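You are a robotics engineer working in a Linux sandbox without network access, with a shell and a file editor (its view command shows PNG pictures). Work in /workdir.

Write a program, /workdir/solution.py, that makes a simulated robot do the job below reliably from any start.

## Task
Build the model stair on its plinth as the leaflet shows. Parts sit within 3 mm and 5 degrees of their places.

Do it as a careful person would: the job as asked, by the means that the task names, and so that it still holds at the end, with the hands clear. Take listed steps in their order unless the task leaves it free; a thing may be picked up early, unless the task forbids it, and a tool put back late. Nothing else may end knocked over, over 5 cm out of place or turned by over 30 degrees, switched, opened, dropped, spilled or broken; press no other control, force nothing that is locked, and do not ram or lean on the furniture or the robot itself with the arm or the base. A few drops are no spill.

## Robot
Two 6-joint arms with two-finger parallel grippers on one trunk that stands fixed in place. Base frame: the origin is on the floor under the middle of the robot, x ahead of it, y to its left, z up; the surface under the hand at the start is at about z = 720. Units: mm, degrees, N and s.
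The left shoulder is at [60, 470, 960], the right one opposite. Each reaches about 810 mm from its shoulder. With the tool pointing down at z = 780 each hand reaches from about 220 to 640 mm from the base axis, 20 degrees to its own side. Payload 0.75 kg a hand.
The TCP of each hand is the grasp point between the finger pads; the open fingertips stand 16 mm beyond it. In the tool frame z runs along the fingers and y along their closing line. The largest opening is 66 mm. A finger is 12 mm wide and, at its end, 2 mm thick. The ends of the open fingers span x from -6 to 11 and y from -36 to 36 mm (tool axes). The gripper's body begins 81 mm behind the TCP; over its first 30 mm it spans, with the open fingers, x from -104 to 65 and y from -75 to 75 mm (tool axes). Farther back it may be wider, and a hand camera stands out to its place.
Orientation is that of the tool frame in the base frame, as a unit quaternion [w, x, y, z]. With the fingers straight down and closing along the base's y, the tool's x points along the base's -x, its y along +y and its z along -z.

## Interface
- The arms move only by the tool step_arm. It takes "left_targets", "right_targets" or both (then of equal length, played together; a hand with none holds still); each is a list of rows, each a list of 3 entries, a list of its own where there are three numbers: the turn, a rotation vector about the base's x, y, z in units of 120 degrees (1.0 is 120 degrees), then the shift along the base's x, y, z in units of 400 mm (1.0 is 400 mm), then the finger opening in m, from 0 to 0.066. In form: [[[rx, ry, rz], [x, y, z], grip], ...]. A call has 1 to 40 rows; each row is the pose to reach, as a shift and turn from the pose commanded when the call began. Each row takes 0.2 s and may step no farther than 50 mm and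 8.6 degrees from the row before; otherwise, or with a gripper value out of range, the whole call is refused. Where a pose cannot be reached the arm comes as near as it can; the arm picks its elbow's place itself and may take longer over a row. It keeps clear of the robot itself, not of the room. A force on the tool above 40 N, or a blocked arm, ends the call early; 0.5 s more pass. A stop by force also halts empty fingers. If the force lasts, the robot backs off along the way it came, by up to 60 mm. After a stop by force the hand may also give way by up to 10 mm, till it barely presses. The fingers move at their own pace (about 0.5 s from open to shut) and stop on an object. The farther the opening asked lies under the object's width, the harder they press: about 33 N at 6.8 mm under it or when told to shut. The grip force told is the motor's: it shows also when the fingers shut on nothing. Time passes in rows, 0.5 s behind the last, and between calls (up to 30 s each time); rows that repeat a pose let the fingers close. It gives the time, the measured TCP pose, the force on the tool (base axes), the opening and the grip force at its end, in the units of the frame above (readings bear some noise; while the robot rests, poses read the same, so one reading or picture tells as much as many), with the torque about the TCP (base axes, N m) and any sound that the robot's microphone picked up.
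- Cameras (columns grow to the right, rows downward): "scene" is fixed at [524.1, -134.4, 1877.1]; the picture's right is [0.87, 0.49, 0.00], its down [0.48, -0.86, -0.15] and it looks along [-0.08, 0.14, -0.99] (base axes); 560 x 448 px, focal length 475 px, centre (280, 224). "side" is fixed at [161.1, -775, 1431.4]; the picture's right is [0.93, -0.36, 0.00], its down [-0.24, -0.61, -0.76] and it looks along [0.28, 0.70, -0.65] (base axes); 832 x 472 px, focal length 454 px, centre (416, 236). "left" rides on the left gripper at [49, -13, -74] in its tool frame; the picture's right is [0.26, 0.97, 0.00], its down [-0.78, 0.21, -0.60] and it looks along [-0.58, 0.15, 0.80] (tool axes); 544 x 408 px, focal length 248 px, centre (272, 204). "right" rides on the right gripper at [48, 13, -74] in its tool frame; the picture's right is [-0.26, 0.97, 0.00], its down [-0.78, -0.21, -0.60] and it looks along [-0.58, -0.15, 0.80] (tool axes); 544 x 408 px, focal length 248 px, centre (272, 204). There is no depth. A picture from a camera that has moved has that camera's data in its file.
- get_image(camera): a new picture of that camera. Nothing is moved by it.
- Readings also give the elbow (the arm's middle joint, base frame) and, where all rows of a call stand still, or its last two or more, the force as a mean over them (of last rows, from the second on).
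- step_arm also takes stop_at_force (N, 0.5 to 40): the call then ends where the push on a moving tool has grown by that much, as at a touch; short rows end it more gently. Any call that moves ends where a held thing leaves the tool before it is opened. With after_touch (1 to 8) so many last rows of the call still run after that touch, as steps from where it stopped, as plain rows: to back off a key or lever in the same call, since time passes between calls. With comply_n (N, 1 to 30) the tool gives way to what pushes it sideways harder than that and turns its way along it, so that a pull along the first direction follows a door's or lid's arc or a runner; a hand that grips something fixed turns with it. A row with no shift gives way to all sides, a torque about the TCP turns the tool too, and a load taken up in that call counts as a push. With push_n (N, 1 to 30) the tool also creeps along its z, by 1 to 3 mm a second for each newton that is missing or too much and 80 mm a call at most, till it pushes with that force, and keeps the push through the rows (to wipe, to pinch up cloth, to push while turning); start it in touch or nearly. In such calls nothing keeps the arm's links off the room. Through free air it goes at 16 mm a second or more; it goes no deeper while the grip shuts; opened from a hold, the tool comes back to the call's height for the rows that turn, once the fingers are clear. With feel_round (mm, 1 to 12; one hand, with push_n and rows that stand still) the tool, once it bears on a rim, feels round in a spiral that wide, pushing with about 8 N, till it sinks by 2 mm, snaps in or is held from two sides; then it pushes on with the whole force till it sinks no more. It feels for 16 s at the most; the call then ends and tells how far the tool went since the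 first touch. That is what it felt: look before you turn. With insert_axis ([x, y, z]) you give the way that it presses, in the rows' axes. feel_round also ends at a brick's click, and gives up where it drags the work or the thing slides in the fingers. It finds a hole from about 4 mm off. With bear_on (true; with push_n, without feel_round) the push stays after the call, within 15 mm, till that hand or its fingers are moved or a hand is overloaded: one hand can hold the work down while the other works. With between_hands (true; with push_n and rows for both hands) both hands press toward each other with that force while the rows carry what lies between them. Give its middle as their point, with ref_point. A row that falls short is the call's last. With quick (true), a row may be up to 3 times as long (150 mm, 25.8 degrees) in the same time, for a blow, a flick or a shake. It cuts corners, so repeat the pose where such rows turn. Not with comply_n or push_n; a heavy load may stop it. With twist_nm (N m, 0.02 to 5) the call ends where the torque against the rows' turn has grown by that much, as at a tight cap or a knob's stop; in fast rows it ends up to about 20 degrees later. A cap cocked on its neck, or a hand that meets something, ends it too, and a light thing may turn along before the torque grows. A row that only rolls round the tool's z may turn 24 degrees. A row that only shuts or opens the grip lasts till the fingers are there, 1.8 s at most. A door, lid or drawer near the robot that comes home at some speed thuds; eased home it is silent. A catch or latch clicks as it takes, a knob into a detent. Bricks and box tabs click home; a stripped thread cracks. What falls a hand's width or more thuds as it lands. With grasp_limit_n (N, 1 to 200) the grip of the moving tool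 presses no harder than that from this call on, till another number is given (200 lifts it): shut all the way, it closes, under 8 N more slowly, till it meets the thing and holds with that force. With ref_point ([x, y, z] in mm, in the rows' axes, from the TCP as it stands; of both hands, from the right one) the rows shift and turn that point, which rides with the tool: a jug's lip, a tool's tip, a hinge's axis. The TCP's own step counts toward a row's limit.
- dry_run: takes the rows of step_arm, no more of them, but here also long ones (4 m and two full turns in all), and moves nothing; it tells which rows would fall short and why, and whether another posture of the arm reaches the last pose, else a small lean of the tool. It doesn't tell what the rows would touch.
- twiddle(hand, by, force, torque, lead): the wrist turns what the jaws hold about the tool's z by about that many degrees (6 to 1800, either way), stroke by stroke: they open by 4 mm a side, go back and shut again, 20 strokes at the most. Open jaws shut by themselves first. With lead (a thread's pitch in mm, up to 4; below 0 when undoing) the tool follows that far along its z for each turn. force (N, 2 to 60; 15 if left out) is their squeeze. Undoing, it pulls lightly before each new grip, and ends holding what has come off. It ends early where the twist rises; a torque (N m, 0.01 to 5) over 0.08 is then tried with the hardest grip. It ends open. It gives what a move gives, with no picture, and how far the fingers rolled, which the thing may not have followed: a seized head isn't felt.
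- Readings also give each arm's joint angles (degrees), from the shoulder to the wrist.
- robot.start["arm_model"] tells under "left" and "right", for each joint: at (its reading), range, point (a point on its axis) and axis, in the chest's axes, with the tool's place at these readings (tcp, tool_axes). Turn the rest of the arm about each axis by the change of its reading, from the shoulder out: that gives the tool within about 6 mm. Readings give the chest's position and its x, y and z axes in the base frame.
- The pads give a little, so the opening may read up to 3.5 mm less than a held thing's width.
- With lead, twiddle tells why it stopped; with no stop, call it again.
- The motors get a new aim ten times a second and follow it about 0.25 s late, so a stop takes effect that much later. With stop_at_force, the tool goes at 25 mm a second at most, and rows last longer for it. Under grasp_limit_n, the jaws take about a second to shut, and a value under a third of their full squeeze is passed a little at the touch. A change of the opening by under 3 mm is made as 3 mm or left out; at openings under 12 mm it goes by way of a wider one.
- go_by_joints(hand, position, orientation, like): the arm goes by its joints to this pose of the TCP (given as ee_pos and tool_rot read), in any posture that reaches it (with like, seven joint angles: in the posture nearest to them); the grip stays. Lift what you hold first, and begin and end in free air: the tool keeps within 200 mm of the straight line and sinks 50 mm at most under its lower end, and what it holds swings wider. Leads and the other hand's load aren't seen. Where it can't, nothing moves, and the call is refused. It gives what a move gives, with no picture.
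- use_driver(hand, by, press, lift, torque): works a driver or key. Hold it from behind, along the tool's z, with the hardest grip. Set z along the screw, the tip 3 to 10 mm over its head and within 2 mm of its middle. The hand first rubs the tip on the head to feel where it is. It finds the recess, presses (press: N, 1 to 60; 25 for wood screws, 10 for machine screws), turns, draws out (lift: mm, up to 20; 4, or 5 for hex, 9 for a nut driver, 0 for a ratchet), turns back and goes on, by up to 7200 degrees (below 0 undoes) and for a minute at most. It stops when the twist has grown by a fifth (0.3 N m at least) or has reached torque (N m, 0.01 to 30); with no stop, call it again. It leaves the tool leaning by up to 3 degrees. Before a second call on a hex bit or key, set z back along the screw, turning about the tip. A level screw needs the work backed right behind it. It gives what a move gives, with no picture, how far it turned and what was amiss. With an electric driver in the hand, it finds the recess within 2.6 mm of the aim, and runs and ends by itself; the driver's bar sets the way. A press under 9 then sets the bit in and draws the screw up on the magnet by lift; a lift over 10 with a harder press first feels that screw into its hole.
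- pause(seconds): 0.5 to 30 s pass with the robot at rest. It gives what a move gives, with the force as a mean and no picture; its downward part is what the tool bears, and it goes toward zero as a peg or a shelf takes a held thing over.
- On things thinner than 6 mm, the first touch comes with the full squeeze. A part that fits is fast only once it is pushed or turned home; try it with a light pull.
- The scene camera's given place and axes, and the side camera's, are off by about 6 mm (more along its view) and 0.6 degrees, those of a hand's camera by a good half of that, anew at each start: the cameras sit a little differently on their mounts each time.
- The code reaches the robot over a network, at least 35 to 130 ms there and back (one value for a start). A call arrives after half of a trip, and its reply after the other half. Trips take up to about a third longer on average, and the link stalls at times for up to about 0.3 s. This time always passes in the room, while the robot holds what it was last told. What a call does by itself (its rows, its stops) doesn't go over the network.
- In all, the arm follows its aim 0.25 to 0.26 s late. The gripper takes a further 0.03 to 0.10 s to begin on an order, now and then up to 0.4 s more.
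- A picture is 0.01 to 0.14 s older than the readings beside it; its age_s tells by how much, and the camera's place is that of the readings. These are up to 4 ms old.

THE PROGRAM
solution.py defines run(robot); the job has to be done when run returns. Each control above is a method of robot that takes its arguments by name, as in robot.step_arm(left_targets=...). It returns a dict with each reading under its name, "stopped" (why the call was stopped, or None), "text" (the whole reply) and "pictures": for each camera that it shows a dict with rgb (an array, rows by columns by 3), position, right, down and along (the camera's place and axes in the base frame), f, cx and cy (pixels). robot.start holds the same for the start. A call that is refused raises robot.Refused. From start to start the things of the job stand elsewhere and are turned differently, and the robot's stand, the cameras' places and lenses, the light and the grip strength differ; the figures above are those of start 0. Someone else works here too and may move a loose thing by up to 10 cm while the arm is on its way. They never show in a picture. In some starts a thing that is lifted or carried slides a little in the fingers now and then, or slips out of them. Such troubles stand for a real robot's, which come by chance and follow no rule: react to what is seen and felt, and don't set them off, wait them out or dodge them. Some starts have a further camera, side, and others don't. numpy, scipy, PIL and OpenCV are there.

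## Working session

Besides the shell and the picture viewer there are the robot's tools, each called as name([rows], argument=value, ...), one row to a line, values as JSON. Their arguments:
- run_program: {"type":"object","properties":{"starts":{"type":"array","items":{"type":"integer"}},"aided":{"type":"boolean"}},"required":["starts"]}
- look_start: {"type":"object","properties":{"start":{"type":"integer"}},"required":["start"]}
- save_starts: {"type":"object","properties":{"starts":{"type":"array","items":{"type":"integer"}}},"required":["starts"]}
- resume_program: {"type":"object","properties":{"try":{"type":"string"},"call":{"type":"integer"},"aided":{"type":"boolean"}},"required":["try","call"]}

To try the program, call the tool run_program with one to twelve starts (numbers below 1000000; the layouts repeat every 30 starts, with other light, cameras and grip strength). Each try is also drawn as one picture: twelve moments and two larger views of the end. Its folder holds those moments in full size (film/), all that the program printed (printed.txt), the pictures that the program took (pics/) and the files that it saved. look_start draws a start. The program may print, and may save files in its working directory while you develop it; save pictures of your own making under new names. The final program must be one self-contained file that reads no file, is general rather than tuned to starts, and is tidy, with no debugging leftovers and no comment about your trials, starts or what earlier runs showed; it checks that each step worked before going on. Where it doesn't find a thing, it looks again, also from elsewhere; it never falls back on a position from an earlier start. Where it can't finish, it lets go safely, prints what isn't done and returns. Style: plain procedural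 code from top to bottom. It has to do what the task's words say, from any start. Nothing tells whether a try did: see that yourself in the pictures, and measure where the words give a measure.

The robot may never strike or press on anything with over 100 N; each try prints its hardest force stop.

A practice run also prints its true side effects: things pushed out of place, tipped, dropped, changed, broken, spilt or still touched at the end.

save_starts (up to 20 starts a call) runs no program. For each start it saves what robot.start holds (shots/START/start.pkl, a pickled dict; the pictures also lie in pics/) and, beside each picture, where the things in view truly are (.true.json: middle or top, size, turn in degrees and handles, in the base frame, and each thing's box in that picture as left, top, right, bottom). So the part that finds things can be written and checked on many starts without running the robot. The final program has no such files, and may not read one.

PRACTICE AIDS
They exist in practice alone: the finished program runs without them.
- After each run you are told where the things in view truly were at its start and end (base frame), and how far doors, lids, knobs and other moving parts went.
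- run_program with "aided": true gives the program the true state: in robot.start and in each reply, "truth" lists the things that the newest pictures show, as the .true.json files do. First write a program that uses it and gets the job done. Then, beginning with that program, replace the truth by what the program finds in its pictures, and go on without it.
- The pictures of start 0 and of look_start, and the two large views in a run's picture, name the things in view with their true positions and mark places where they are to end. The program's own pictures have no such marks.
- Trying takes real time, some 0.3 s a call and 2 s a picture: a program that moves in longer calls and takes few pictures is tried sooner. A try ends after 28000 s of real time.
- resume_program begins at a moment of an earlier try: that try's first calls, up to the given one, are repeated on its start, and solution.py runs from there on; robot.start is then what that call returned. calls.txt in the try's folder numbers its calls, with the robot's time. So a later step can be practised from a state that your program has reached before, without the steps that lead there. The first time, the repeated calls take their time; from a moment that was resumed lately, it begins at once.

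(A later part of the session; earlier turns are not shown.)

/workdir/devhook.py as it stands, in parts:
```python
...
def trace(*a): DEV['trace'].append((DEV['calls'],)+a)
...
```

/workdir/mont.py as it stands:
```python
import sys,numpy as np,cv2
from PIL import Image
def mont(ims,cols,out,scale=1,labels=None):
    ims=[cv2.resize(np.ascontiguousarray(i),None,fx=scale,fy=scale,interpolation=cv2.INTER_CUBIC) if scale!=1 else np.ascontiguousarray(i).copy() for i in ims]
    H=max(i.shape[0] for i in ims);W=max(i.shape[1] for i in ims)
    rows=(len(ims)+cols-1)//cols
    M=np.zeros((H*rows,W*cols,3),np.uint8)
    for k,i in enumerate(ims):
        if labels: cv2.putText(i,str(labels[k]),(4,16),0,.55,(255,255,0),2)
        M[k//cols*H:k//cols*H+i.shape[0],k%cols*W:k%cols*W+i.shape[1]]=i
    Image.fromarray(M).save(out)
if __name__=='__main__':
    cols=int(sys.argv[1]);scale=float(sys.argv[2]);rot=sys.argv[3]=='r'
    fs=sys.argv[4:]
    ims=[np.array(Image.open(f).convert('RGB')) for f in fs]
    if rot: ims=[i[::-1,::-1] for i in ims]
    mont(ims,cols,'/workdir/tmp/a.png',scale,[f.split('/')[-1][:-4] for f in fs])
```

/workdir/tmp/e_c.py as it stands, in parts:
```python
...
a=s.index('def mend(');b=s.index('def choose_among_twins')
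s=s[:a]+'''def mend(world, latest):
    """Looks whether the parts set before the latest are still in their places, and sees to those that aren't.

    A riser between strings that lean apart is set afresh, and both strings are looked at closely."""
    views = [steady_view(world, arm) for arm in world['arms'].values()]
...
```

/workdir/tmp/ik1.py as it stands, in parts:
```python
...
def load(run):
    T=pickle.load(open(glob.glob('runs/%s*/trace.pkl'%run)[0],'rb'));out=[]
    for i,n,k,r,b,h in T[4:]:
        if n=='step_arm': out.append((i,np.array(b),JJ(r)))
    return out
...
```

View /workdir/tmp/a.png

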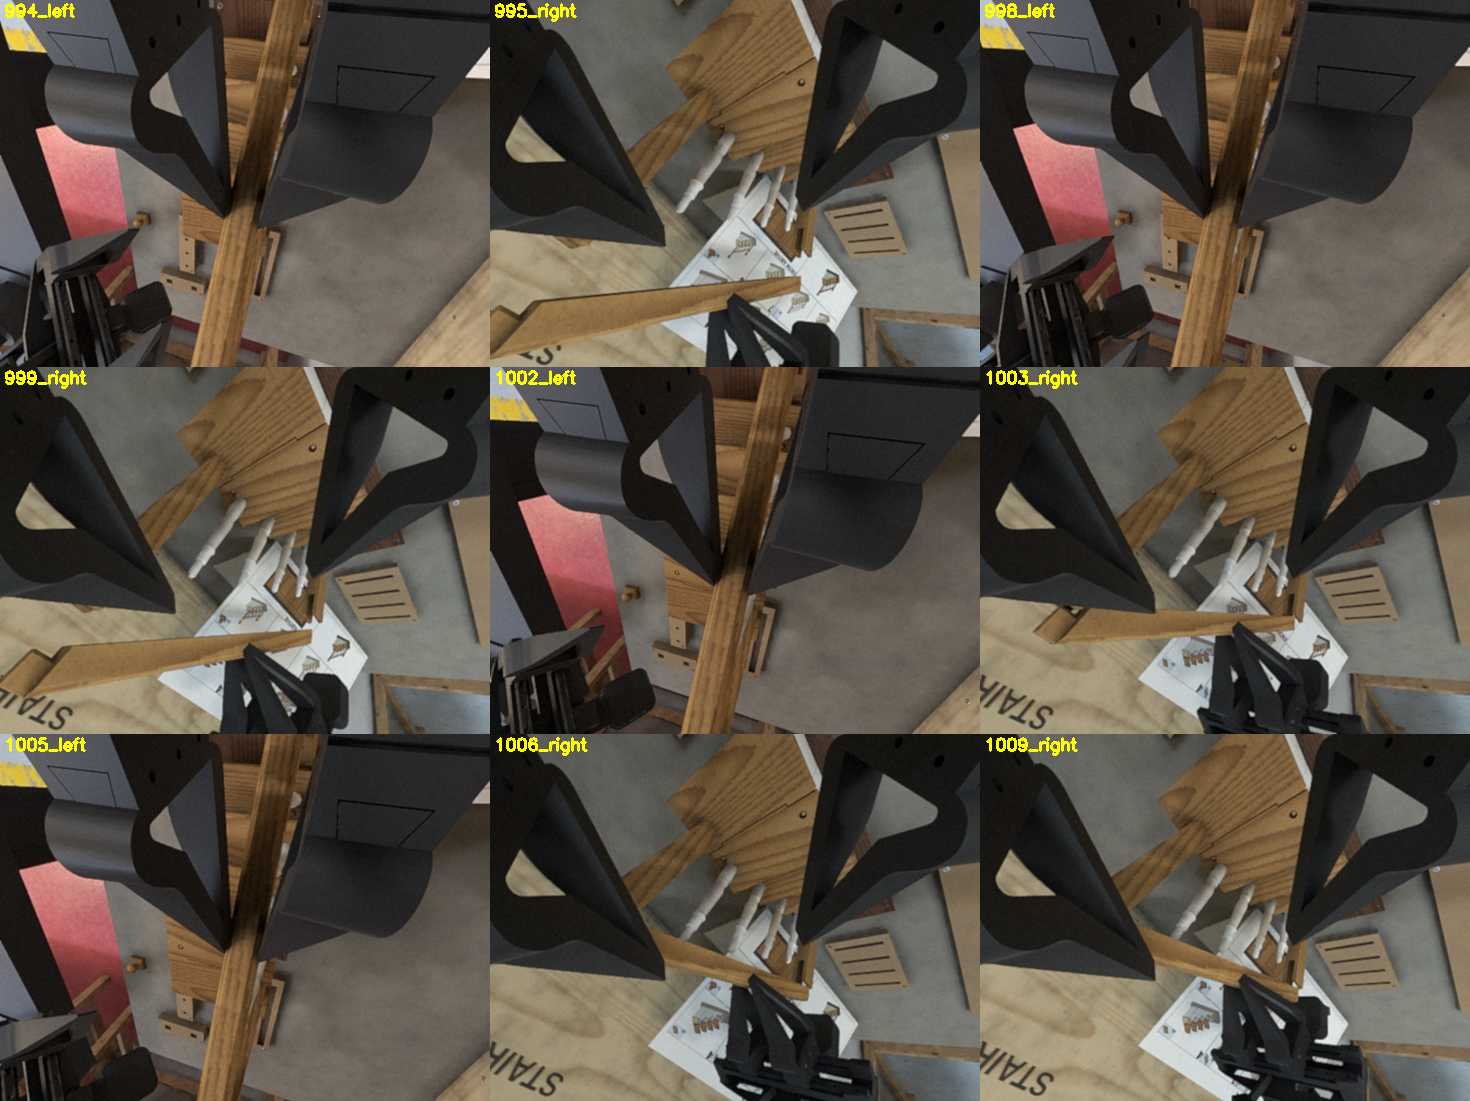

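```bash
cd /workdir; cat devhook.py | head -120; python3 - <<'E'
import pickle,numpy as np
np.set_printoptions(precision=1,suppress=True,linewidth=200)
t=pickle.load(open('runs/055_start164/trace.pkl','rb'))
print(len(t)); print(t[935][0:3] if len(t)>935 else None)
E
```

```text
# development helpers (not part of the final program)
import pickle,time,os
from PIL import Image
np.set_printoptions(precision=2,suppress=True,linewidth=200)
DEV=dict(f=None,calls=0,clock=0,shots=0,trace=[],t0=time.time(),save=True,quiet=False)
def log(*a):
    if DEV['quiet']: return
    a=[round(float(x),2) if isinstance(x,(float,np.floating)) else x for x in a]
    print('[%d %.0f|%.0f]'%(DEV['calls'],DEV['clock'],time.time()-DEV['t0']),*a,file=DEV['f'],flush=True)
def trace(*a): DEV['trace'].append((DEV['calls'],)+a)
def overlay(view,sets,scale=2,crop=None,M=None):
    im=cv2.resize(np.ascontiguousarray(view['rgb']),None,fx=scale,fy=scale,interpolation=cv2.INTER_CUBIC)
    for e in sets:
        if not len(e['points']): continue
        e=dict(e,view=view)
        px,across,off,match,con=cross_sections(e,np.eye(4) if M is None else M,3)
        pl,m=peaks_of(off,match,con); g=(m*np.exp(-.5*(pl/.8)**2)).max(1)
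        for p,gg,su in zip(px,g,e['sure']):
            q=(p+.5)*scale-.5
            if np.abs(q).max()<5000: cv2.circle(im,(int(q[0]*16),int(q[1]*16)),14 if su else 9,((0,255,0) if su else (0,200,255)) if gg>.3 else (255,0,255) if su else (255,150,0),-1,cv2.LINE_AA,4)
    if crop: im=im[int(crop[1]*scale):int(crop[3]*scale),int(crop[0]*scale):int(crop[2]*scale)]
    return im
def shot(view,edges,M,name,quality,x,left,spread):
    if DEV['quiet']: return
    DEV['shots']+=1;n=DEV['shots'];who=view['arm']['name'] if 'arm' in view else 'scene'
    log('   #%d'%n,who,name,'n',len(edges['points']),'q',quality,'x',x,'sd',np.sqrt(np.diag(left)).round(2))
    if DEV['save']:
        os.makedirs('dbg',exist_ok=True)
        pickle.dump(dict(png=cv2.imencode('.jpg',view['rgb'],[cv2.IMWRITE_JPEG_QUALITY,96,cv2.IMWRITE_JPEG_SAMPLING_FACTOR,cv2.IMWRITE_JPEG_SAMPLING_FACTOR_444])[1],f=view['f'],centre=view['centre'],T=view['T'],M=M,name=name,who=who,q=quality,
            poses=DEV['poses']() if 'poses' in DEV else None,
            edges={k:(v.astype(np.float32) if v.dtype==float else v) for k,v in edges.items() if k!='view'}),open('dbg/%d.pkl'%n,'wb'))
class Proxy:
    def __init__(s,r): s.r=r;s.start=r.start;s.Refused=r.Refused
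    def __getattr__(s,n):
        def f(**k):
            DEV['calls']+=1;o=getattr(s.r,n)(**k);DEV['clock']=o.get('clock',DEV['clock'])
            if n=='get_image': DEV['truth']=o.get('truth')
            r={a:b for a,b in o.items() if a not in('pictures','text') and not a.startswith('chest')}
            r['cams']={c:{a:b for a,b in p.items() if a!='rgb'} for c,p in (o.get('pictures') or {}).items()} if n=='get_image' else None
            w=DEV.get('world');trace(n,k if n!='step_arm' else {a:len(b) if isinstance(b,list) else b for a,b in k.items()},r,DEV.pop('batch',None),w and {a['name']:(a['held'] and a['held']['name']) for a in w['arms'].values()})
            return o
        return f
def keep_state(world,tag):
    w={k:v for k,v in world.items() if k not in('robot','fixed','furniture','parts','arms')}
    w['parts']=[{k:v for k,v in p.items() if k not in('kind','place')} for p in world['parts']]
    w['arms']={n:dict(a,held=a['held'] and a['held']['name']) for n,a in world['arms'].items()}
    w['leaflet']=world['furniture'][2][1];w['calls']=DEV['calls']
    os.makedirs('st',exist_ok=True);pickle.dump(w,open('st/%s.pkl'%tag.replace(' ','_'),'wb'));pickle.dump(DEV['trace'],open('trace.pkl','wb'))
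    log('STATE',tag,'call',DEV['calls'])
def load_state(world,path):
    w=pickle.load(open(path,'rb'))
    for p,s in zip(world['parts'],w.pop('parts')): p.update(s,racks=p['racks'])
    arms=w.pop('arms');leaf=w.pop('leaflet');DEV['calls']=w.pop('calls');world.update(w)
    for n,a in arms.items():
        a.setdefault('skew',np.zeros(6));a.setdefault('read',links_of(a['q'])[2]);a['errors']=world['errors'][a['span']];a['held']=next((p for p in world['parts'] if p['name']==a['held']),None)
    world['arms']=arms;world['furniture']=[(BENCH_TOP,np.eye(4)),(STAND,world['base']),(LEAFLET,leaf)]
_new_world,_survey,_build_in,_run=new_world,survey,build_in,run
NAMES=['plain string','bored string']+['%s %d'%(n,k) for n in('riser','tread') for k in(1,2,3,4)]+['short post','tall post']+['spindle %d'%k for k in(1,2,3,4)]+['handrail','lower cap','upper cap']
class Enough(Exception): pass
def new_world(robot):
    DEV['f']=open('log.txt','w');DEV['t0']=time.time()
    if RESUME:
        world=dict(parts=parts_list(),fixed=[(f,np.eye(4)) for f in [PLINTH]+RACKS]);load_state(world,RESUME)
    elif preset():
        for n in('left','right'): s=robot.step_arm(**{n+'_targets':[[[0,0,0],[0,0,k*.05],.066] for k in range(1,6)]})
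        s=robot.pause(seconds=1);s['pictures']={n:robot.get_image(camera=n)['pictures'][n] for n in('left','right')}
        fake=Proxy(robot);fake.start=s;world=_new_world(fake)
        for p in world['parts'][:preset()]: p.update(done=True,racked=False,T=p['place'])
    else: world=_new_world(robot)
    world['robot']=Proxy(robot);DEV['world']=world
    if preset(): world['robot'].start=s
    DEV['poses']=lambda:{p['name']:(pose_of(world,p),p['done'],p['holder']) for p in world['parts'] if p['T'] is not None}|{n:(tool(a),a['width'],a['q']) for n,a in world['arms'].items()}
    return world
def survey(world):
    ok=bool(RESUME) or _survey(world)
    if preset() and 'MEND' in DROP:
        p=world['parts'][preset()-1];close_up(world,p,[]);mend(world,p)
    for p in world['parts']: p['racked']&='UNRACK' not in DROP
    return ok
def build_in(world,part):
    keep_state(world,part['name'])
    if NAMES.index(part['name'])>LAST: raise Enough
    ok=_build_in(world,part)
    if not ok and DROP and part['name'][-6:]!='string':
        log('GIVEN UP',part['name']);empty_hands(world);world['parts'].remove(part)
        return True
    return ok
def run(robot):
    try: _run(robot);log('FINISHED',[p['name'] for p in DEV['world']['parts'] if not p['done']])
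    except Enough: pass
    finally: pickle.dump(DEV['trace'],open('trace.pkl','wb'))
def desc(g,r=None): return ('LEAN %.0f '%size(turn_of(inverse(g)@r)) if r is not None and size(turn_of(inverse(g)@r))>1 else '')+'at %s dir %s cl %s'%(carry(g,[PAD,0,13]).round(0),g[:3,2].round(1),g[:3,1].round(0))
def keep_view(world,views,part,found):
    if DEV['quiet']: return
    DEV['views']=DEV.get('views',0)+1;n=DEV['views'];k=part['kind']
    log('inspect' if 'colour' in views[0] else 'afar','V%d'%n,part['name'],np.array([f[0] for f in found[:6]]),found and turn_of(found[0][1]).round(0),found and carry(found[0][1],k['middle']).round(0),'TRUE',DEV.get('truth') and [carry(world['base'],t['centre']).round(0) for t in DEV['truth'] if part['name'].split()[0] in t['name'] or part['name'].split()[-1] in t['name']])
    if DEV['save']:
        os.makedirs('vw',exist_ok=True);v=views[-1]
        pickle.dump(dict(png=cv2.imencode('.png',v['rgb'])[1],f=v['f'],centre=v['centre'],T=v['T'],who=v['arm']['name'] if 'arm' in v else 'scene',name=part['name'],poses=DEV['poses'](),found=found,pair=len(views),truth=DEV.get('truth'),nrests=len(part['rests'])),open('vw/%d.pkl'%n,'wb'))
_send,_take=send,take
def take(world,part,hold):
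    if 'LIFT' in DROP and not part['holder'] and part['name'] not in DEV.setdefault('dropped',set()) and any(part['name'].startswith(d) for d in DROP):
        DEV['lift']=part['name']
    ok=_take(world,part,hold);DEV.pop('lift',0)
    if 'LIFT' in DROP: return ok
    if ok and part['name'] not in DEV.setdefault('dropped',set()) and any(part['name'].startswith(d) for d in DROP):
        DEV['dropped'].add(part['name']);DEV['fuse']=np.random.default_rng().uniform(0.05,1.05)
    return ok
def send(world,arm,aims):
    if DEV.get('lift') and arm['held']:
        DEV['dropped'].add(DEV.pop('lift'));DEV['fuse']=np.random.default_rng().uniform(0.3,1.0)
    if DEV.get('fuse') and arm['held'] and (len(aims)>9 or 'LIFT' in DROP):
        n=max(1,int(min(DEV.pop('fuse'),1)*len(aims)));_send(world,arm,aims[:n]);log('INJECT',n,len(aims))
        for g in (0.066,0): world['robot'].step_arm(**{arm['name']+'_targets':[[[0,0,0],[0,0,0],g]]*3})
        return _send(world,arm,aims[n:] or aims[-1:])
    return _send(world,arm,aims)
def preset(): return next((int(d[6:]) for d in DROP if d.startswith('PRESET')),0)
1293
(936, 'get_image', {'camera': 'left'})
```

```bash
cd /workdir; python3 - <<'E'
import pickle,numpy as np
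np.set_printoptions(precision=1,suppress=True,linewidth=220)
t=pickle.load(open('runs/055_start164/trace.pkl','rb'))
for e in t[930:1112]:
    if e[1]=='step_arm':
        n='left' if 'left_targets' in e[2] else 'right'
        r=e[3]
        print(e[0],n,e[2].get(n+'_targets'),np.array(r[n+'_joint angles']),'aim',e[4][-1] if e[4] is not None else None,r[n+'_ft_force'],r[n+'_width'], r['stopped'])
E
```

```text
931 left 30 [ 23.7  57.7   0.   30.4  57.4  68.3 103.9] aim [ -23.8   56.1   29.8  -57.9   68.3 -103.7] [-11.6, 4.8, -3.2] 14.8 None
932 right 30 [ 38.3  31.5   0.   91.8 154.2  26.8  -9.8] aim [ 38.3  30.5  90.9 154.6  26.7  -9.9] [-1.0, -0.2, -1.9] 65.9 None
935 left 8 [ 23.7  58.1   0.   32.2  60.   67.7 100.8] aim [ -23.5   56.7   32.1  -60.3   67.6 -100.5] [-18.5, 7.5, -2.8] 14.8 None
938 left 7 [23.5 58.9  0.  32.5 60.6 67.6 99.6] aim [ -23.4   57.5   32.   -60.6   67.8 -100.1] [3.9, -1.4, 0.1] 14.8 None
939 left 7 [23.5 59.6  0.  32.6 60.1 67.8 99.8] aim [-23.4  57.7  32.5 -60.8  67.6 -99.6] [-10.0, 3.5, -3.0] 14.8 None
942 left 7 [23.5 59.8  0.  35.2 61.3 66.5 97.3] aim [-23.4  58.1  34.  -61.5  66.8 -97.8] [19.8, -8.3, -2.5] 14.8 None
945 left 24 [22.4 60.2  0.  40.1 72.4 66.1 88.4] aim [-22.4  58.6  38.9 -72.7  66.1 -88.5] [-1.6, 1.5, -4.5] 14.8 None
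948 left 40 [22.1 61.2  0.  43.6 83.8 66.6 79.6] aim [-22.2  61.   42.  -84.   66.8 -80.3] [-15.4, 7.5, 2.4] 14.8 None
949 left 8 [22.  61.1  0.  43.6 83.9 66.7 80. ] aim [-22.   59.8  42.5 -84.3  66.8 -80.2] [-10.8, 4.8, -1.9] 14.8 None
952 left 40 [21.8 63.8  0.  42.8 91.2 68.8 75.3] aim [-21.7  62.9  42.7 -91.4  68.7 -75.4] [-21.0, 8.4, 3.6] 14.8 None
953 left 3 [21.7 63.8  0.  43.5 91.3 68.5 75.1] aim [-21.8  61.8  43.1 -91.7  68.6 -75.3] [23.9, -8.5, -7.0] 14.8 None
956 left 14 [21.4 63.2  0.  44.6 98.9 70.6 72. ] aim [-22.   61.5  43.6 -99.2  70.6 -72.5] [14.7, -4.5, -3.9] 14.8 None
959 left 6 [21.2 63.8  0.  43.5 98.5 70.7 72.2] aim [-21.9  62.1  43.2 -99.2  70.8 -72.1] [16.0, -5.3, -3.9] 14.8 None
962 left 6 [21.2 64.2  0.  43.7 99.4 70.8 71. ] aim [-22.   62.8  43.  -99.4  70.9 -71.5] [13.6, -3.1, -2.4] 14.8 None
963 left 9 [21.2 65.1  0.  43.  99.1 70.9 71.2] aim [-22.2  63.3  43.  -99.4  71.  -71. ] [18.4, -4.9, -2.7] 14.8 None
966 left 9 [21.2 65.1  0.  44.3 99.3 71.  70.2] aim [-22.2  64.1  42.9 -99.6  71.1 -70.3] [-10.0, 7.2, -0.2] 14.8 None
969 left 9 [ 21.1  66.6   0.   42.5 100.4  71.4  69.7] aim [ -22.3   65.1   42.7 -100.7   71.5  -69. ] [13.0, -1.3, 0.2] 14.8 None
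972 left 10 [ 20.9  66.8   0.   43.5 101.7  72.   68.3] aim [ -22.3   65.9   42.6 -102.    72.   -67.9] [-12.3, 7.4, 3.3] 14.8 None
975 left 31 [ 20.7  67.7   0.   42.9 103.8  72.8  66.6] aim [ -22.4   66.8   42.3 -103.8   72.7  -66.6] [0.2, 3.6, 2.3] 14.8 None
978 left 39 [ 20.7  68.    0.   42.6 104.1  72.8  66.8] aim [ -22.5   66.9   42.4 -104.    72.7  -66.3] [21.0, -3.8, -0.4] 14.8 None
981 left 12 [ 21.2  64.4   0.   44.6 102.8  71.6  68.6] aim [ -22.4   62.8   43.7 -103.3   71.9  -68.9] [-10.0, 6.0, -2.0] 14.8 None
984 left 7 [ 21.2  65.    0.   43.5 102.9  71.9  68.8] aim [ -22.4   63.3   43.1 -103.1   72.   -69.1] [19.3, -4.5, -3.0] 14.8 None
987 left 7 [ 21.2  65.4   0.   43.1 102.8  72.   68.9] aim [ -22.5   64.1   42.8 -103.2   72.1  -68.6] [-6.9, 5.3, 1.1] 14.8 None
988 left 9 [ 21.2  66.1   0.   43.1 103.2  72.2  68.1] aim [ -22.6   64.9   42.  -103.2   72.2  -68.6] [17.5, -4.1, -2.7] 14.8 None
991 left 9 [ 21.2  66.5   0.   42.8 102.8  72.3  67.8] aim [ -22.6   65.5   42.1 -103.4   72.3  -67.9] [4.0, 0.9, 0.8] 14.8 None
994 left 9 [ 21.1  66.8   0.   42.5 103.3  72.3  67.5] aim [ -22.6   65.7   42.3 -103.5   72.4  -67.3] [2.3, 2.7, 2.8] 14.8 None
997 left 10 [ 21.1  67.3   0.   43.1 103.5  72.2  66.8] aim [ -22.6   65.9   42.3 -103.6   72.4  -66.9] [22.4, -4.7, -3.2] 14.8 None
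1000 left 10 [ 21.   67.8   0.   42.3 103.7  72.6  67. ] aim [ -22.6   67.    42.  -103.9   72.6  -66.1] [9.0, 0.3, 2.2] 14.8 None
1003 left 10 [ 20.9  67.5   0.   43.3 104.5  72.7  65.7] aim [ -22.7   66.7   42.2 -103.9   72.5  -66.1] [19.6, -3.7, -1.2] 14.8 None
1006 left 33 [ 20.9  67.4   0.   43.3 104.3  72.5  65.4] aim [ -22.7   66.6   42.3 -103.9   72.5  -66. ] [20.4, -4.2, -1.6] 14.8 None
1009 left 35 [ 21.   67.8   0.   42.5 104.   72.5  66.5] aim [ -22.7   66.6   42.5 -104.    72.5  -65.8] [20.1, -3.8, 1.0] 14.8 None
1012 left 12 [ 21.6  63.9   0.   45.4 102.7  71.7  67.7] aim [ -22.8   62.4   44.5 -103.4   71.7  -67.9] [6.2, 0.4, -2.4] 14.8 None
1015 left 6 [ 21.6  64.2   0.   44.7 103.   71.6  67.8] aim [ -22.7   62.9   44.  -103.3   71.7  -67.8] [11.2, -1.9, -1.2] 14.8 None
1018 left 7 [ 21.5  64.6   0.   44.3 103.1  71.9  67.4] aim [ -22.8   63.8   43.5 -103.4   72.   -67.5] [-12.3, 7.9, 3.3] 14.8 None
1019 left 8 [ 21.4  65.4   0.   43.6 102.9  72.   67.7] aim [ -22.8   64.5   42.6 -103.3   72.   -67.8] [-9.8, 6.1, 0.3] 14.8 None
1022 left 8 [ 21.3  66.    0.   42.9 103.4  72.   67.4] aim [ -22.8   64.9   42.7 -103.5   72.1  -67.1] [-0.2, 4.0, 2.8] 14.8 None
1025 left 8 [ 21.6  64.3   0.   44.9 102.6  71.5  67.7] aim [ -23.    62.6   44.2 -103.3   71.6  -67.7] [-9.8, 7.1, -2.6] 14.8 None
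1028 left 7 [ 21.6  64.3   0.   44.3 102.8  71.5  67.9] aim [ -23.    62.9   44.1 -103.4   71.7  -67.5] [-18.1, 10.2, 1.4] 14.8 None
1031 left 7 [ 21.5  65.2   0.   43.8 103.3  71.9  67. ] aim [ -23.1   64.    43.4 -103.5   72.   -67.1] [16.1, -1.9, -1.0] 14.8 None
1032 left 9 [ 21.5  65.6   0.   44.3 102.9  72.   66.9] aim [ -23.2   64.4   43.3 -103.5   72.   -66.9] [-17.7, 10.9, 0.7] 14.8 None
1035 left 9 [ 21.4  66.3   0.   43.3 103.1  72.1  66.7] aim [ -23.2   65.1   43.4 -103.7   72.1  -66. ] [-17.4, 10.7, 3.7] 14.8 None
1038 left 10 [ 21.3  66.4   0.   44.6 103.9  72.1  65.3] aim [ -23.2   65.4   43.5 -103.9   72.2  -65.5] [3.5, 3.1, 0.1] 14.8 None
1041 left 10 [ 21.2  67.    0.   43.6 103.8  72.5  65.6] aim [ -23.2   66.3   43.2 -104.    72.4  -65.1] [13.5, -0.8, 2.0] 14.8 None
1044 left 10 [ 21.2  67.2   0.   43.2 103.8  72.4  65.4] aim [ -23.3   66.2   43.2 -104.    72.3  -65.1] [20.0, -3.9, 2.0] 14.8 None
1047 left 31 [ 21.1  67.    0.   43.9 104.5  72.4  64.5] aim [ -23.3   66.2   43.3 -104.2   72.3  -64.9] [20.0, -3.1, 0.3] 14.8 None
1050 left 37 [ 21.2  66.8   0.   44.3 104.3  72.4  64.3] aim [ -23.3   66.1   43.5 -104.2   72.3  -64.8] [1.0, 5.9, 2.1] 14.8 None
1053 left 12 [ 21.7  63.7   0.   46.3 103.   71.4  66.6] aim [ -23.3   62.2   45.  -103.5   71.5  -67.3] [11.5, -1.3, -4.5] 14.8 None
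1056 left 6 [ 21.7  64.5   0.   44.7 103.1  71.6  67.5] aim [ -23.2   62.6   44.7 -103.5   71.6  -67.1] [6.6, 2.2, -2.4] 14.8 None
1059 left 6 [ 21.6  64.5   0.   45.5 103.2  71.6  66.2] aim [ -23.3   63.3   44.5 -103.7   71.7  -66.5] [-12.7, 8.4, 1.1] 14.8 None
1060 left 8 [ 21.5  65.3   0.   44.4 103.6  71.8  66.3] aim [ -23.4   64.5   43.7 -103.8   71.8  -66.1] [-0.2, 4.4, 3.0] 14.8 None
1063 left 8 [ 21.8  64.    0.   45.8 102.7  71.3  67.1] aim [ -23.4   62.2   44.8 -103.5   71.4  -67.2] [8.2, -0.9, -3.6] 14.8 None
1064 left 6 [ 22.1  62.2   0.   45.4 102.6  70.9  68.4] aim [ -23.4   60.7   44.9 -103.1   71.   -68.7] [10.7, -0.6, -0.9] 14.8 None
1067 right 30 [ -0.2 -44.7   0.  130.1   0.2  79.8  -0.2] aim [ -0.  -45.2 129.4  -0.   79.9   0. ] [-2.9, -0.1, -5.4] 65.9 None
1068 left 16 [ 26.3  46.7   0.   97.5 109.7  73.7  79. ] aim [ -26.1   45.4   97.3 -110.    73.9  -79.2] [3.9, -1.3, -3.6] 14.8 None
1070 right 3 [ -0.2 -44.8   0.  130.    0.1  79.7  -0.2] aim [ -0.  -45.2 129.4  -0.   79.9   0. ] [0.0, 0.4, -1.0] 26.9 None
1071 right 25 [ 52.5  31.6   0.   75.1  -8.3  35.  -66.6] aim [ 52.2  30.3  74.8  -7.9  34.7 -66.9] [-4.5, -3.9, -3.5] 26.9 None
1073 right 8 [ 51.8  36.8   0.   70.4  -6.8  34.7 -68.8] aim [ 51.6  35.4  69.9  -6.4  34.5 -68.9] [-2.8, -1.9, -1.8] 26.9 None
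1075 right 5 [ 51.4  38.7   0.   68.6  -5.6  34.5 -69.8] aim [ 51.3  37.3  68.   -5.4  34.3 -69.9] [-4.3, -4.9, -2.8] 26.9 None
1076 right 5 [ 51.4  40.8   0.   66.4  -5.6  34.4 -69.9] aim [ 51.3  39.4  66.   -5.4  34.1 -69.9] [0.3, 0.5, -1.1] 26.9 None
1077 right 3 [ 51.4  40.8   0.   66.4  -5.6  34.2 -69.9] aim [ 51.3  39.4  66.   -5.4  34.1 -69.9] [2.2, 3.2, 0.6] 16.0 None
1078 left 3 [ 26.2  46.6   0.   97.5 109.6  73.6  79. ] aim [ -26.1   45.4   97.3 -110.    73.9  -79.2] [-1.5, 0.5, 0.3] 28.1 None
1079 left 10 [ 20.4  44.7   0.  103.  104.9  78.   76.9] aim [ -20.5   43.5  102.6 -105.2   78.1  -77.1] [-1.4, 1.5, -1.7] 28.1 None
1081 left 34 [ -0.6 -44.8   0.  129.6   0.2  80.2  -0.5] aim [ -0.2 -45.1 129.3   0.   80.   -0.1] [-0.9, 1.4, -0.2] 28.1 None
1082 right 15 [ 47.   43.8   0.   58.7 -75.   22.3 -36.6] aim [ 47.2  42.7  57.2 -74.   22.6 -37.8] [-0.4, -1.0, -0.4] 16.0 None
1083 left 3 [  0.  -44.8   0.  129.6  -0.1  80.1   0. ] aim [ -0.2 -45.1 129.3   0.   80.   -0.1] [1.1, 1.1, 1.3] 65.9 None
1084 left 30 [  39.1   18.9    0.    84.9   -2.    22.9 -117.6] aim [-38.8  17.7  84.4   1.6  22.9 117.7] [2.0, -3.7, 0.1] 65.9 None
1087 right 8 [ 47.1  45.2   0.   59.3 -77.1  22.3 -33.5] aim [ 47.2  43.7  58.2 -76.9  22.4 -33.7] [-0.9, -1.5, -1.8] 16.0 None
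1090 right 6 [ 47.1  45.6   0.   59.3 -78.5  22.4 -32.1] aim [ 47.2  44.1  58.7 -78.9  22.4 -31.4] [-4.6, -6.6, -2.0] 16.0 None
1091 right 10 [ 47.2  46.3   0.   59.8 -81.7  22.1 -28.5] aim [ 47.2  44.5  59.2 -81.4  22.2 -28.8] [2.1, 2.8, -2.1] 16.0 None
1094 right 8 [ 47.2  47.1   0.   60.5 -84.9  21.9 -25. ] aim [ 47.2  45.3  59.8 -84.8  22.  -25.1] [6.2, 7.1, -4.2] 16.0 None
1097 right 10 [ 47.2  47.9   0.   60.9 -88.8  21.9 -20.6] aim [ 47.2  46.3  60.3 -88.5  22.1 -21.1] [4.6, 4.7, -1.9] 16.0 None
1100 right 8 [ 47.2  48.8   0.   61.4 -91.1  22.2 -18.5] aim [ 47.2  47.1  60.7 -91.3  22.1 -18.1] [1.2, 2.7, -2.1] 16.0 None
1103 right 9 [ 47.3  49.3   0.   61.5 -94.   22.3 -16.1] aim [ 47.2  47.8  61.1 -94.5  22.3 -14.9] [-4.4, -4.2, -0.9] 16.0 None
1106 right 3 [ 47.3  49.3   0.   61.5 -94.6  22.4 -14.9] aim [ 47.2  47.8  61.1 -94.5  22.3 -14.9] [-1.9, -1.5, 0.4] 23.8 None
1107 right 11 [  49.4   39.3    0.    77.8 -106.5   26.    -0.9] aim [  49.5   37.9   77.2 -106.8   25.9   -0.8] [-4.3, -5.3, -1.0] 23.8 None
1108 right 3 [  49.4   39.3    0.    77.7 -106.5   26.1   -1. ] aim [  49.5   37.9   77.2 -106.8   25.9   -0.8] [-3.0, -4.2, -1.1] 36.7 None
1111 right 34 [ -0.1 -45.    0.  129.9   0.1  79.8  -0.3] aim [  0.  -45.2 129.4   0.1  80.   -0. ] [-1.9, 0.0, -2.6] 36.7 None
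1112 left 37 [ 62.4  41.4   0.   59.7 -64.2  65.  117.3] aim [ -62.2   39.9   59.6   64.4   64.9 -117.3] [-1.3, 1.5, -0.7] 65.9 None
```

```bash
cd /workdir/runs/055_start164/pics; python3 /workdir/mont.py 3 0.9 r 1013_right.png 1017_right.png 1020_right.png 1027_right.png 1039_right.png 1038_left.png 1071_right.png 1115_right.png 1125_right.png
```

```text
(no output)
```

View /workdir/tmp/a.png

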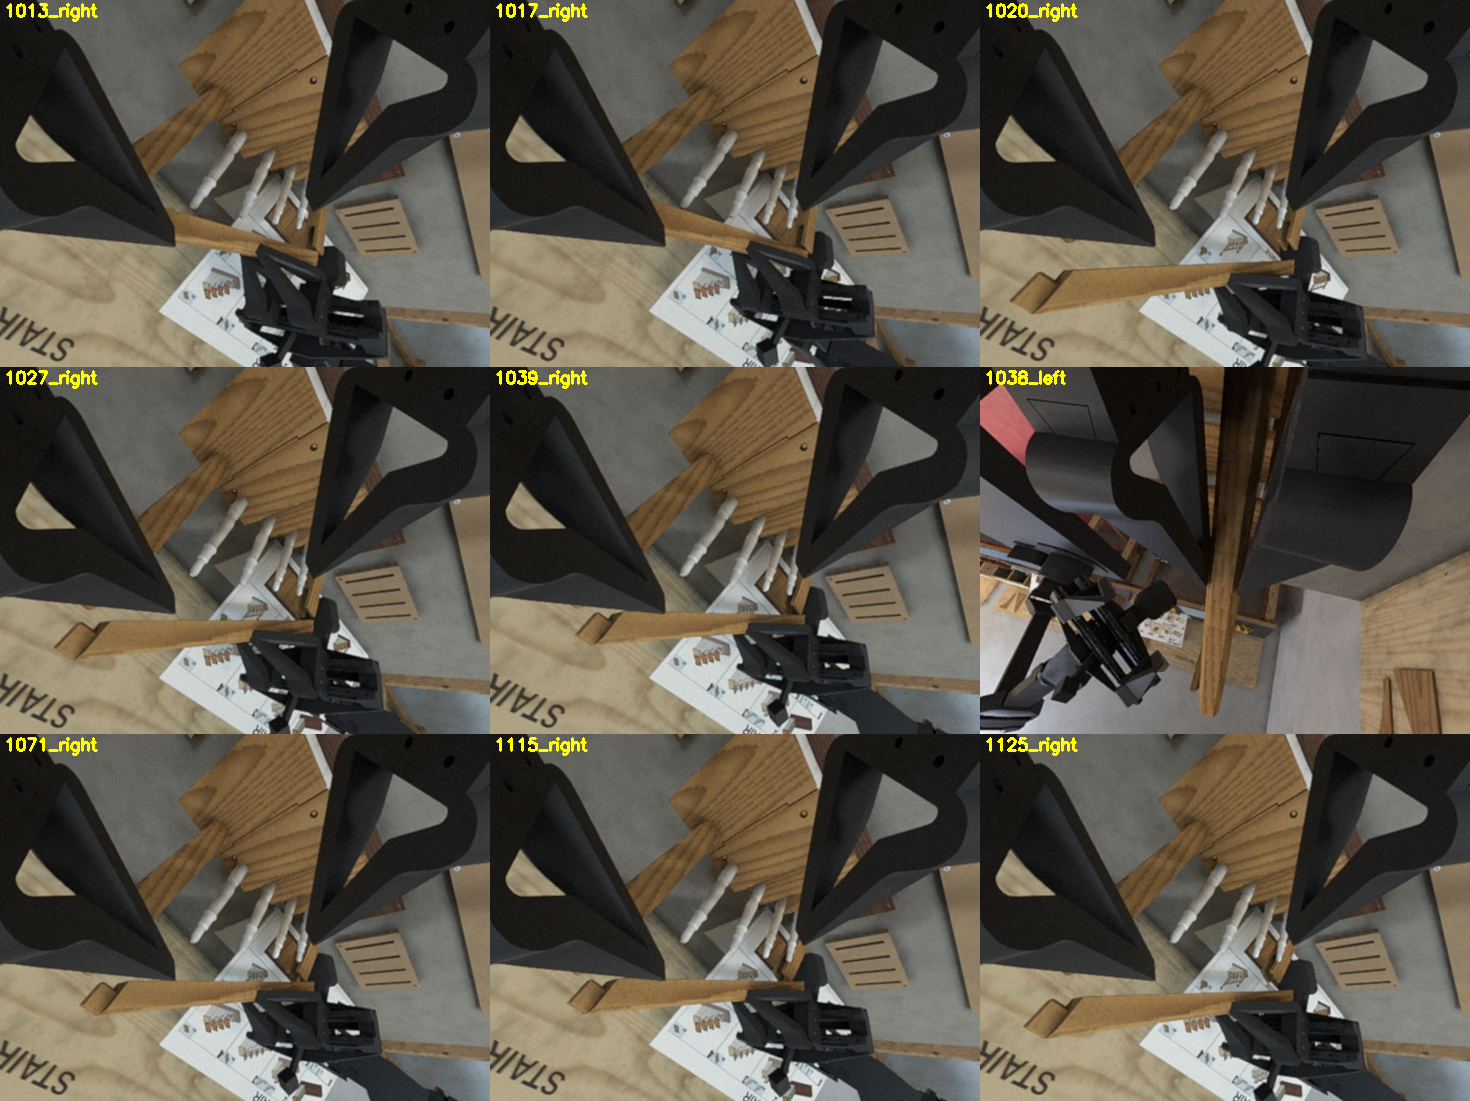

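```bash
cd /workdir/runs/055_start164/pics; ls | grep png | awk -F_ '$1>1129 && $1<1260' | sort -n | tr '\n' ' '; grep get_image ../calls.txt | awk '$1>1064 && $1<1184 {printf "%s ",$1}'
```

```text
1133_left.png 1136_right.png 1138_right.png 1144_right.png 1149_right.png 1150_left.png 1152_right.png 1153_left.png 1156_right.png 1157_left.png 1159_right.png 1160_left.png 1162_right.png 1163_left.png 1165_right.png 1166_left.png 1168_right.png 1169_left.png 1173_right.png 1174_left.png 1177_left.png 1179_left.png 1180_left.png 1181_right.png 1183_left.png 1185_left.png 1188_scene.png 1190_left.png 1192_left.png 1195_left.png 1199_left.png 1207_left.png 1211_left.png 1212_right.png 1214_left.png 1215_right.png 1218_left.png 1219_right.png 1221_left.png 1222_right.png 1224_left.png 1225_right.png 1227_left.png 1228_right.png 1232_left.png 1233_right.png 1238_left.png 1239_left.png 1240_right.png 1242_left.png 1245_left.png 1247_left.png 1249_left.png 1251_scene.png 1253_left.png 1255_left.png 1258_left.png 1065 1066 1069 1072 1074 1080 1085 1086 1088 1089 1092 1093 1095 1096 1098 1099 1101 1102 1104 1105 1109 1110 1113 1115 1116 1117 1119 1121 1123 1125 1127 1130 1134 1142 1146 1147 1149 1150 1153 1154 1156 1157 1159 1160 1162 1163 1167 1168 1172 1173 1174 1176 1179 1181 1183 
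```

```bash
cd /workdir/runs/055_start164/pics; python3 /workdir/mont.py 3 0.9 r 1150_left.png 1157_left.png 1163_left.png 1169_left.png 1174_left.png 1177_left.png 1179_left.png 1183_left.png 1185_left.png
```

```text
(no output)
```

View /workdir/tmp/a.png

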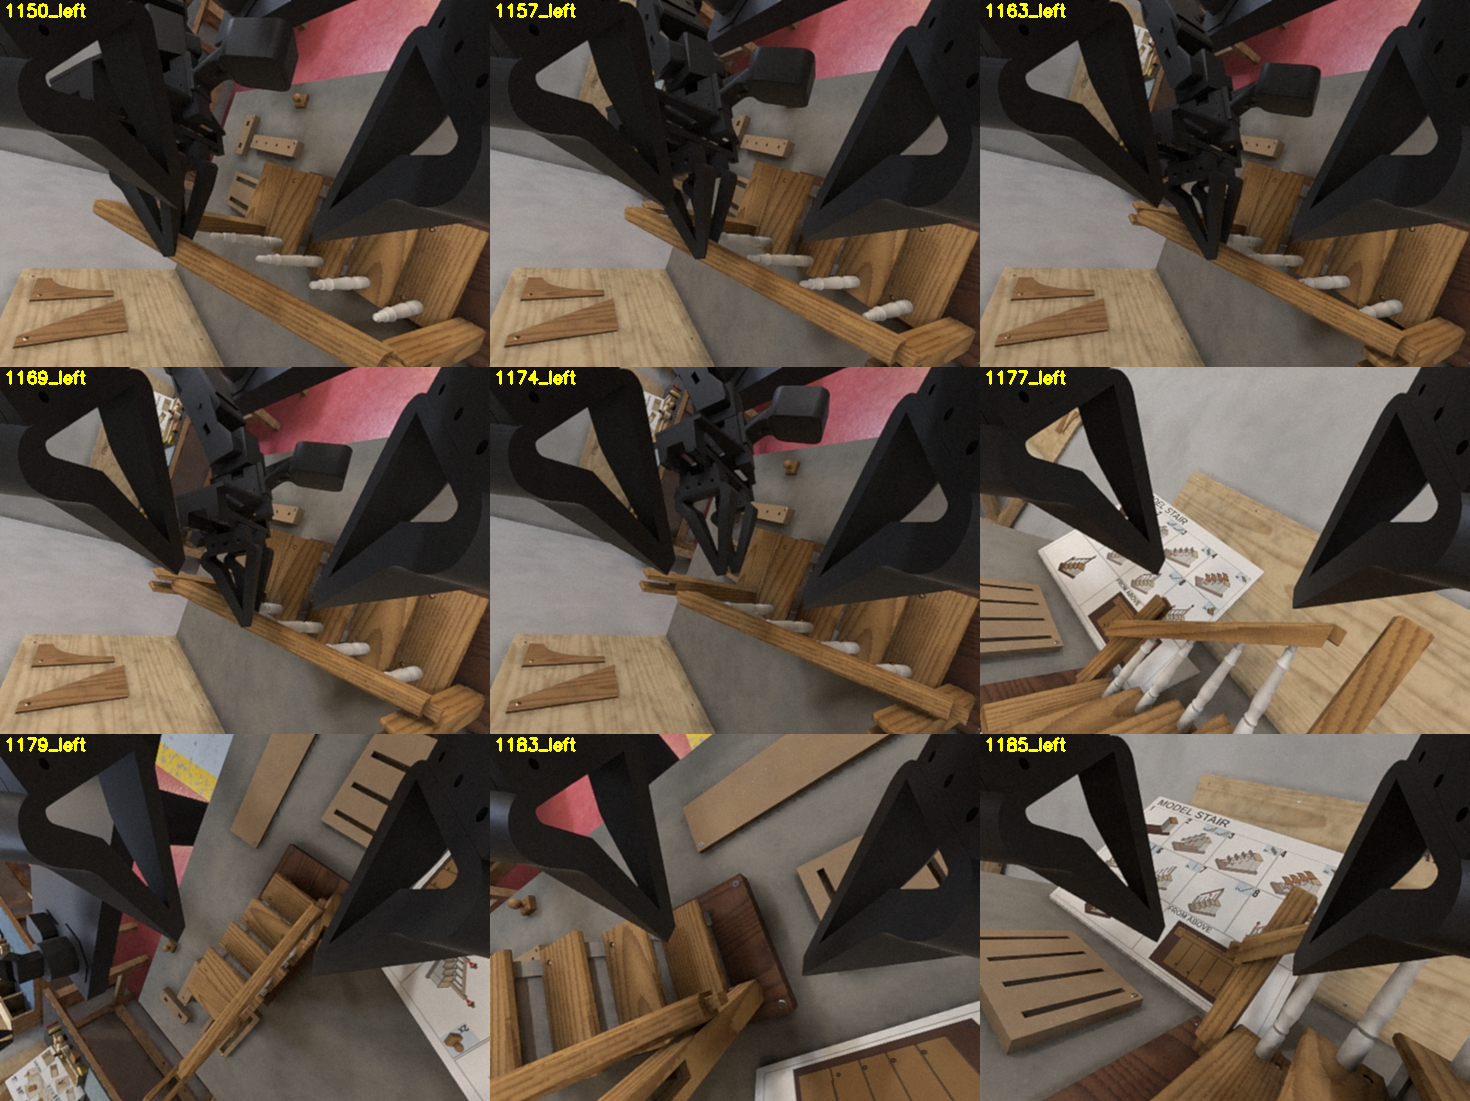

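```bash
cd /workdir/runs/055_start164/pics; python3 - <<'E'
import sys; sys.path.insert(0,'/workdir')
from mont import mont
import numpy as np
from PIL import Image
fs=['999','1003','1006','1009','1013','1017','1020','1039','1071','1115','1125','1129']
ims=[np.array(Image.open(f+'_right.png').convert('RGB'))[::-1,::-1][50:290,60:330] for f in fs]
mont(ims,4,'/workdir/tmp/a.png',1.4,fs)
E
cd /workdir; for f in runs/0{4[0-9],5[0-9]}_*/log.txt; do awk -v f=$f '/STATE handrail/{p=1} /STATE lower cap/{p=0} p && /lower [1-9] /{print f, $0}' $f | cut -c1-150; done | grep -v 055_start164 | head -60
```

```text
runs/041_start45/log.txt [1021 1705|1233]   lower 1 -2 0.57 h 3.7 off [ 1.4  -1.63  3.19 -0.3  -0.17 -0.06] F [4.6, -3.8, 0.4]
runs/041_start45/log.txt [1024 1711|1240]   lower 2 -2 0.59 h 0.58 off [ 0.55 -0.49  0.57  0.    0.05  0.06] F [7.4, -6.1, 0.6]
runs/045_start92/log.txt [953 1864|1488]   lower 1 26.38 0.5 h 33.88 off [ 0.82 -2.89 32.83  0.61 -0.25  0.57] F [-5.2, 3.8, 3.3]
runs/045_start92/log.txt [956 1870|1493]   lower 2 25.88 0.51 h 33.37 off [ 0.86 -3.45 31.81  0.89 -0.44  0.28] F [8.7, -6.8, 3.1]
runs/045_start92/log.txt [959 1877|1497]   lower 3 25.37 0.55 h 23.76 off [-0.28  0.52 23.03  0.42 -0.16  0.13] F [1.1, -1.5, -1.4]
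runs/046_start102/log.txt [864 1617|1526]   lower 1 10.42 0.66 h 16.5 off [ 0.17 -0.45 16.14 -0.21 -0.29 -0.05] F [-12.3, 4.1, 0.4]
runs/046_start102/log.txt [867 1625|1532]   lower 2 8.5 0.66 h 16.91 off [-0.07 -0.13 16.58 -0.19 -0.59 -0.08] F [13.1, -5.2, 2.7]
runs/046_start102/log.txt [870 1634|1538]   lower 3 8.91 0.65 h 17.92 off [ 0.06 -0.98 16.78 -0.66 -0.18  0.14] F [24.2, -8.4, 2.4]
runs/046_start102/log.txt [892 1654|1572]   lower 1 9.95 0.65 h 18.22 off [-0.01 -0.29 17.25 -0.56 -0.04  0.14] F [11.6, -3.6, 1.3]
runs/046_start102/log.txt [895 1662|1578]   lower 2 10.22 0.69 h 16.88 off [-1.44 -0.88 16.68 -0.12 -0.51 -0.08] F [-20.7, 7.2, 1.2]
runs/046_start102/log.txt [899 1672|1586]   lower 3 8.88 0.65 h 17.88 off [ 1.34 -0.46 16.92 -0.56 -0.51  0.04] F [13.4, -3.7, 2.5]
runs/046_start102/log.txt [915 1689|1607]   lower 1 26.16 0.65 h 21.76 off [-0.54  2.97 21.53  0.13  0.17 -0.29] F [16.7, -5.9, -1.7]
runs/046_start102/log.txt [924 1696|1618]   lower 1 9.37 0.68 h 18.34 off [-1.38 -0.54 16.74 -0.93 -0.08 -0.02] F [23.2, -9.0, 2.5]
runs/046_start102/log.txt [927 1704|1624]   lower 2 10.34 0.69 h 16.3 off [-1.48 -0.16 15.83 -0.27 -0.09 -0.03] F [-15.0, 4.8, 1.0]
runs/046_start102/log.txt [931 1716|1631]   lower 3 8.3 0.68 h 17.84 off [-0.8  -0.15 16.43 -0.82 -0.25 -0.06] F [16.3, -5.3, 3.3]
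runs/046_start102/log.txt [950 1736|1660]   lower 1 9.21 0.67 h 16.23 off [ 0.35 -0.78 15.86 -0.22 -0.02 -0.16] F [12.9, -4.5, 2.2]
runs/046_start102/log.txt [954 1746|1668]   lower 2 8.23 0.69 h 15.86 off [-1.6  -1.54 15.13 -0.42 -0.06 -0.3 ] F [-5.8, 1.1, 0.6]
runs/046_start102/log.txt [958 1758|1677]   lower 3 7.86 0.66 h 17.07 off [ 1.03 -2.53 16.16 -0.53 -0.2  -0.09] F [-15.0, 4.9, 2.3]
runs/046_start99/log.txt [845 1603|1547]   lower 1 10.51 0.74 h 8.58 off [-1.19  0.8   8.37  0.12  0.5   0.12] F [-4.2, 5.9, -1.9]
runs/049_start123/log.txt [1404 3350|1939]   lower 1 26.75 0 h 34.51 off [ 0.51  1.4  31.07  1.96 -0.21 -0.58] F [4.1, 3.5, -1.8]
runs/049_start123/log.txt [1407 3358|1944]   lower 2 26.51 0 h 34.69 off [ 0.99  1.41 32.57  1.22 -0.12 -0.45] F [2.9, 3.7, 0.0]
runs/049_start123/log.txt [1410 3367|1949]   lower 3 26.69 0 h 34.39 off [ 0.09  0.85 32.13  1.3  -0.11 -0.37] F [5.1, 6.7, -3.3]
runs/049_start125/log.txt [1241 2860|1806]   lower 1 24.51 0 h 32.88 off [-1.17  0.56 29.12 -2.2  -0.37 -0.15] F [-14.6, 11.3, -2.0]
runs/049_start125/log.txt [1244 2866|1810]   lower 2 24.88 0 h 32.31 off [-0.92  0.45 28.98 -1.95 -0.46 -0.01] F [-1.0, 0.6, -1.3]
runs/049_start125/log.txt [1247 2875|1814]   lower 3 24.31 0 h 22.85 off [-1.37  0.86 20.4  -1.43 -0.13  0.02] F [19.4, -15.1, -1.3]
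runs/049_start148/log.txt [2529 6850|4421]   lower 1 26.88 0 h 33.33 off [-1.35  1.87 28.51 -2.84 -0.26 -0.65] F [-3.2, 1.8, -2.0]
runs/049_start148/log.txt [2532 6857|4426]   lower 2 25.33 0 h 31.08 off [-0.88  2.55 26.59 -2.64 -0.28 -0.22] F [5.6, -3.0, -2.4]
runs/049_start148/log.txt [2535 6864|4430]   lower 3 23.08 0 h 24.09 off [-1.26  0.81 22.83 -0.73 -0.38 -0.43] F [1.7, -2.0, -2.6]
runs/049_start148/log.txt [2550 6876|4444]   lower 1 -2 0 h 3.83 off [-0.67 -0.78  2.6  -0.72 -0.83 -0.52] F [6.4, -3.1, -0.6]
runs/049_start148/log.txt [2553 6882|4451]   lower 2 -2 0 h 3.95 off [ 0.57 -0.3   2.75 -0.7  -0.73 -0.51] F [4.4, -3.0, -1.2]
```

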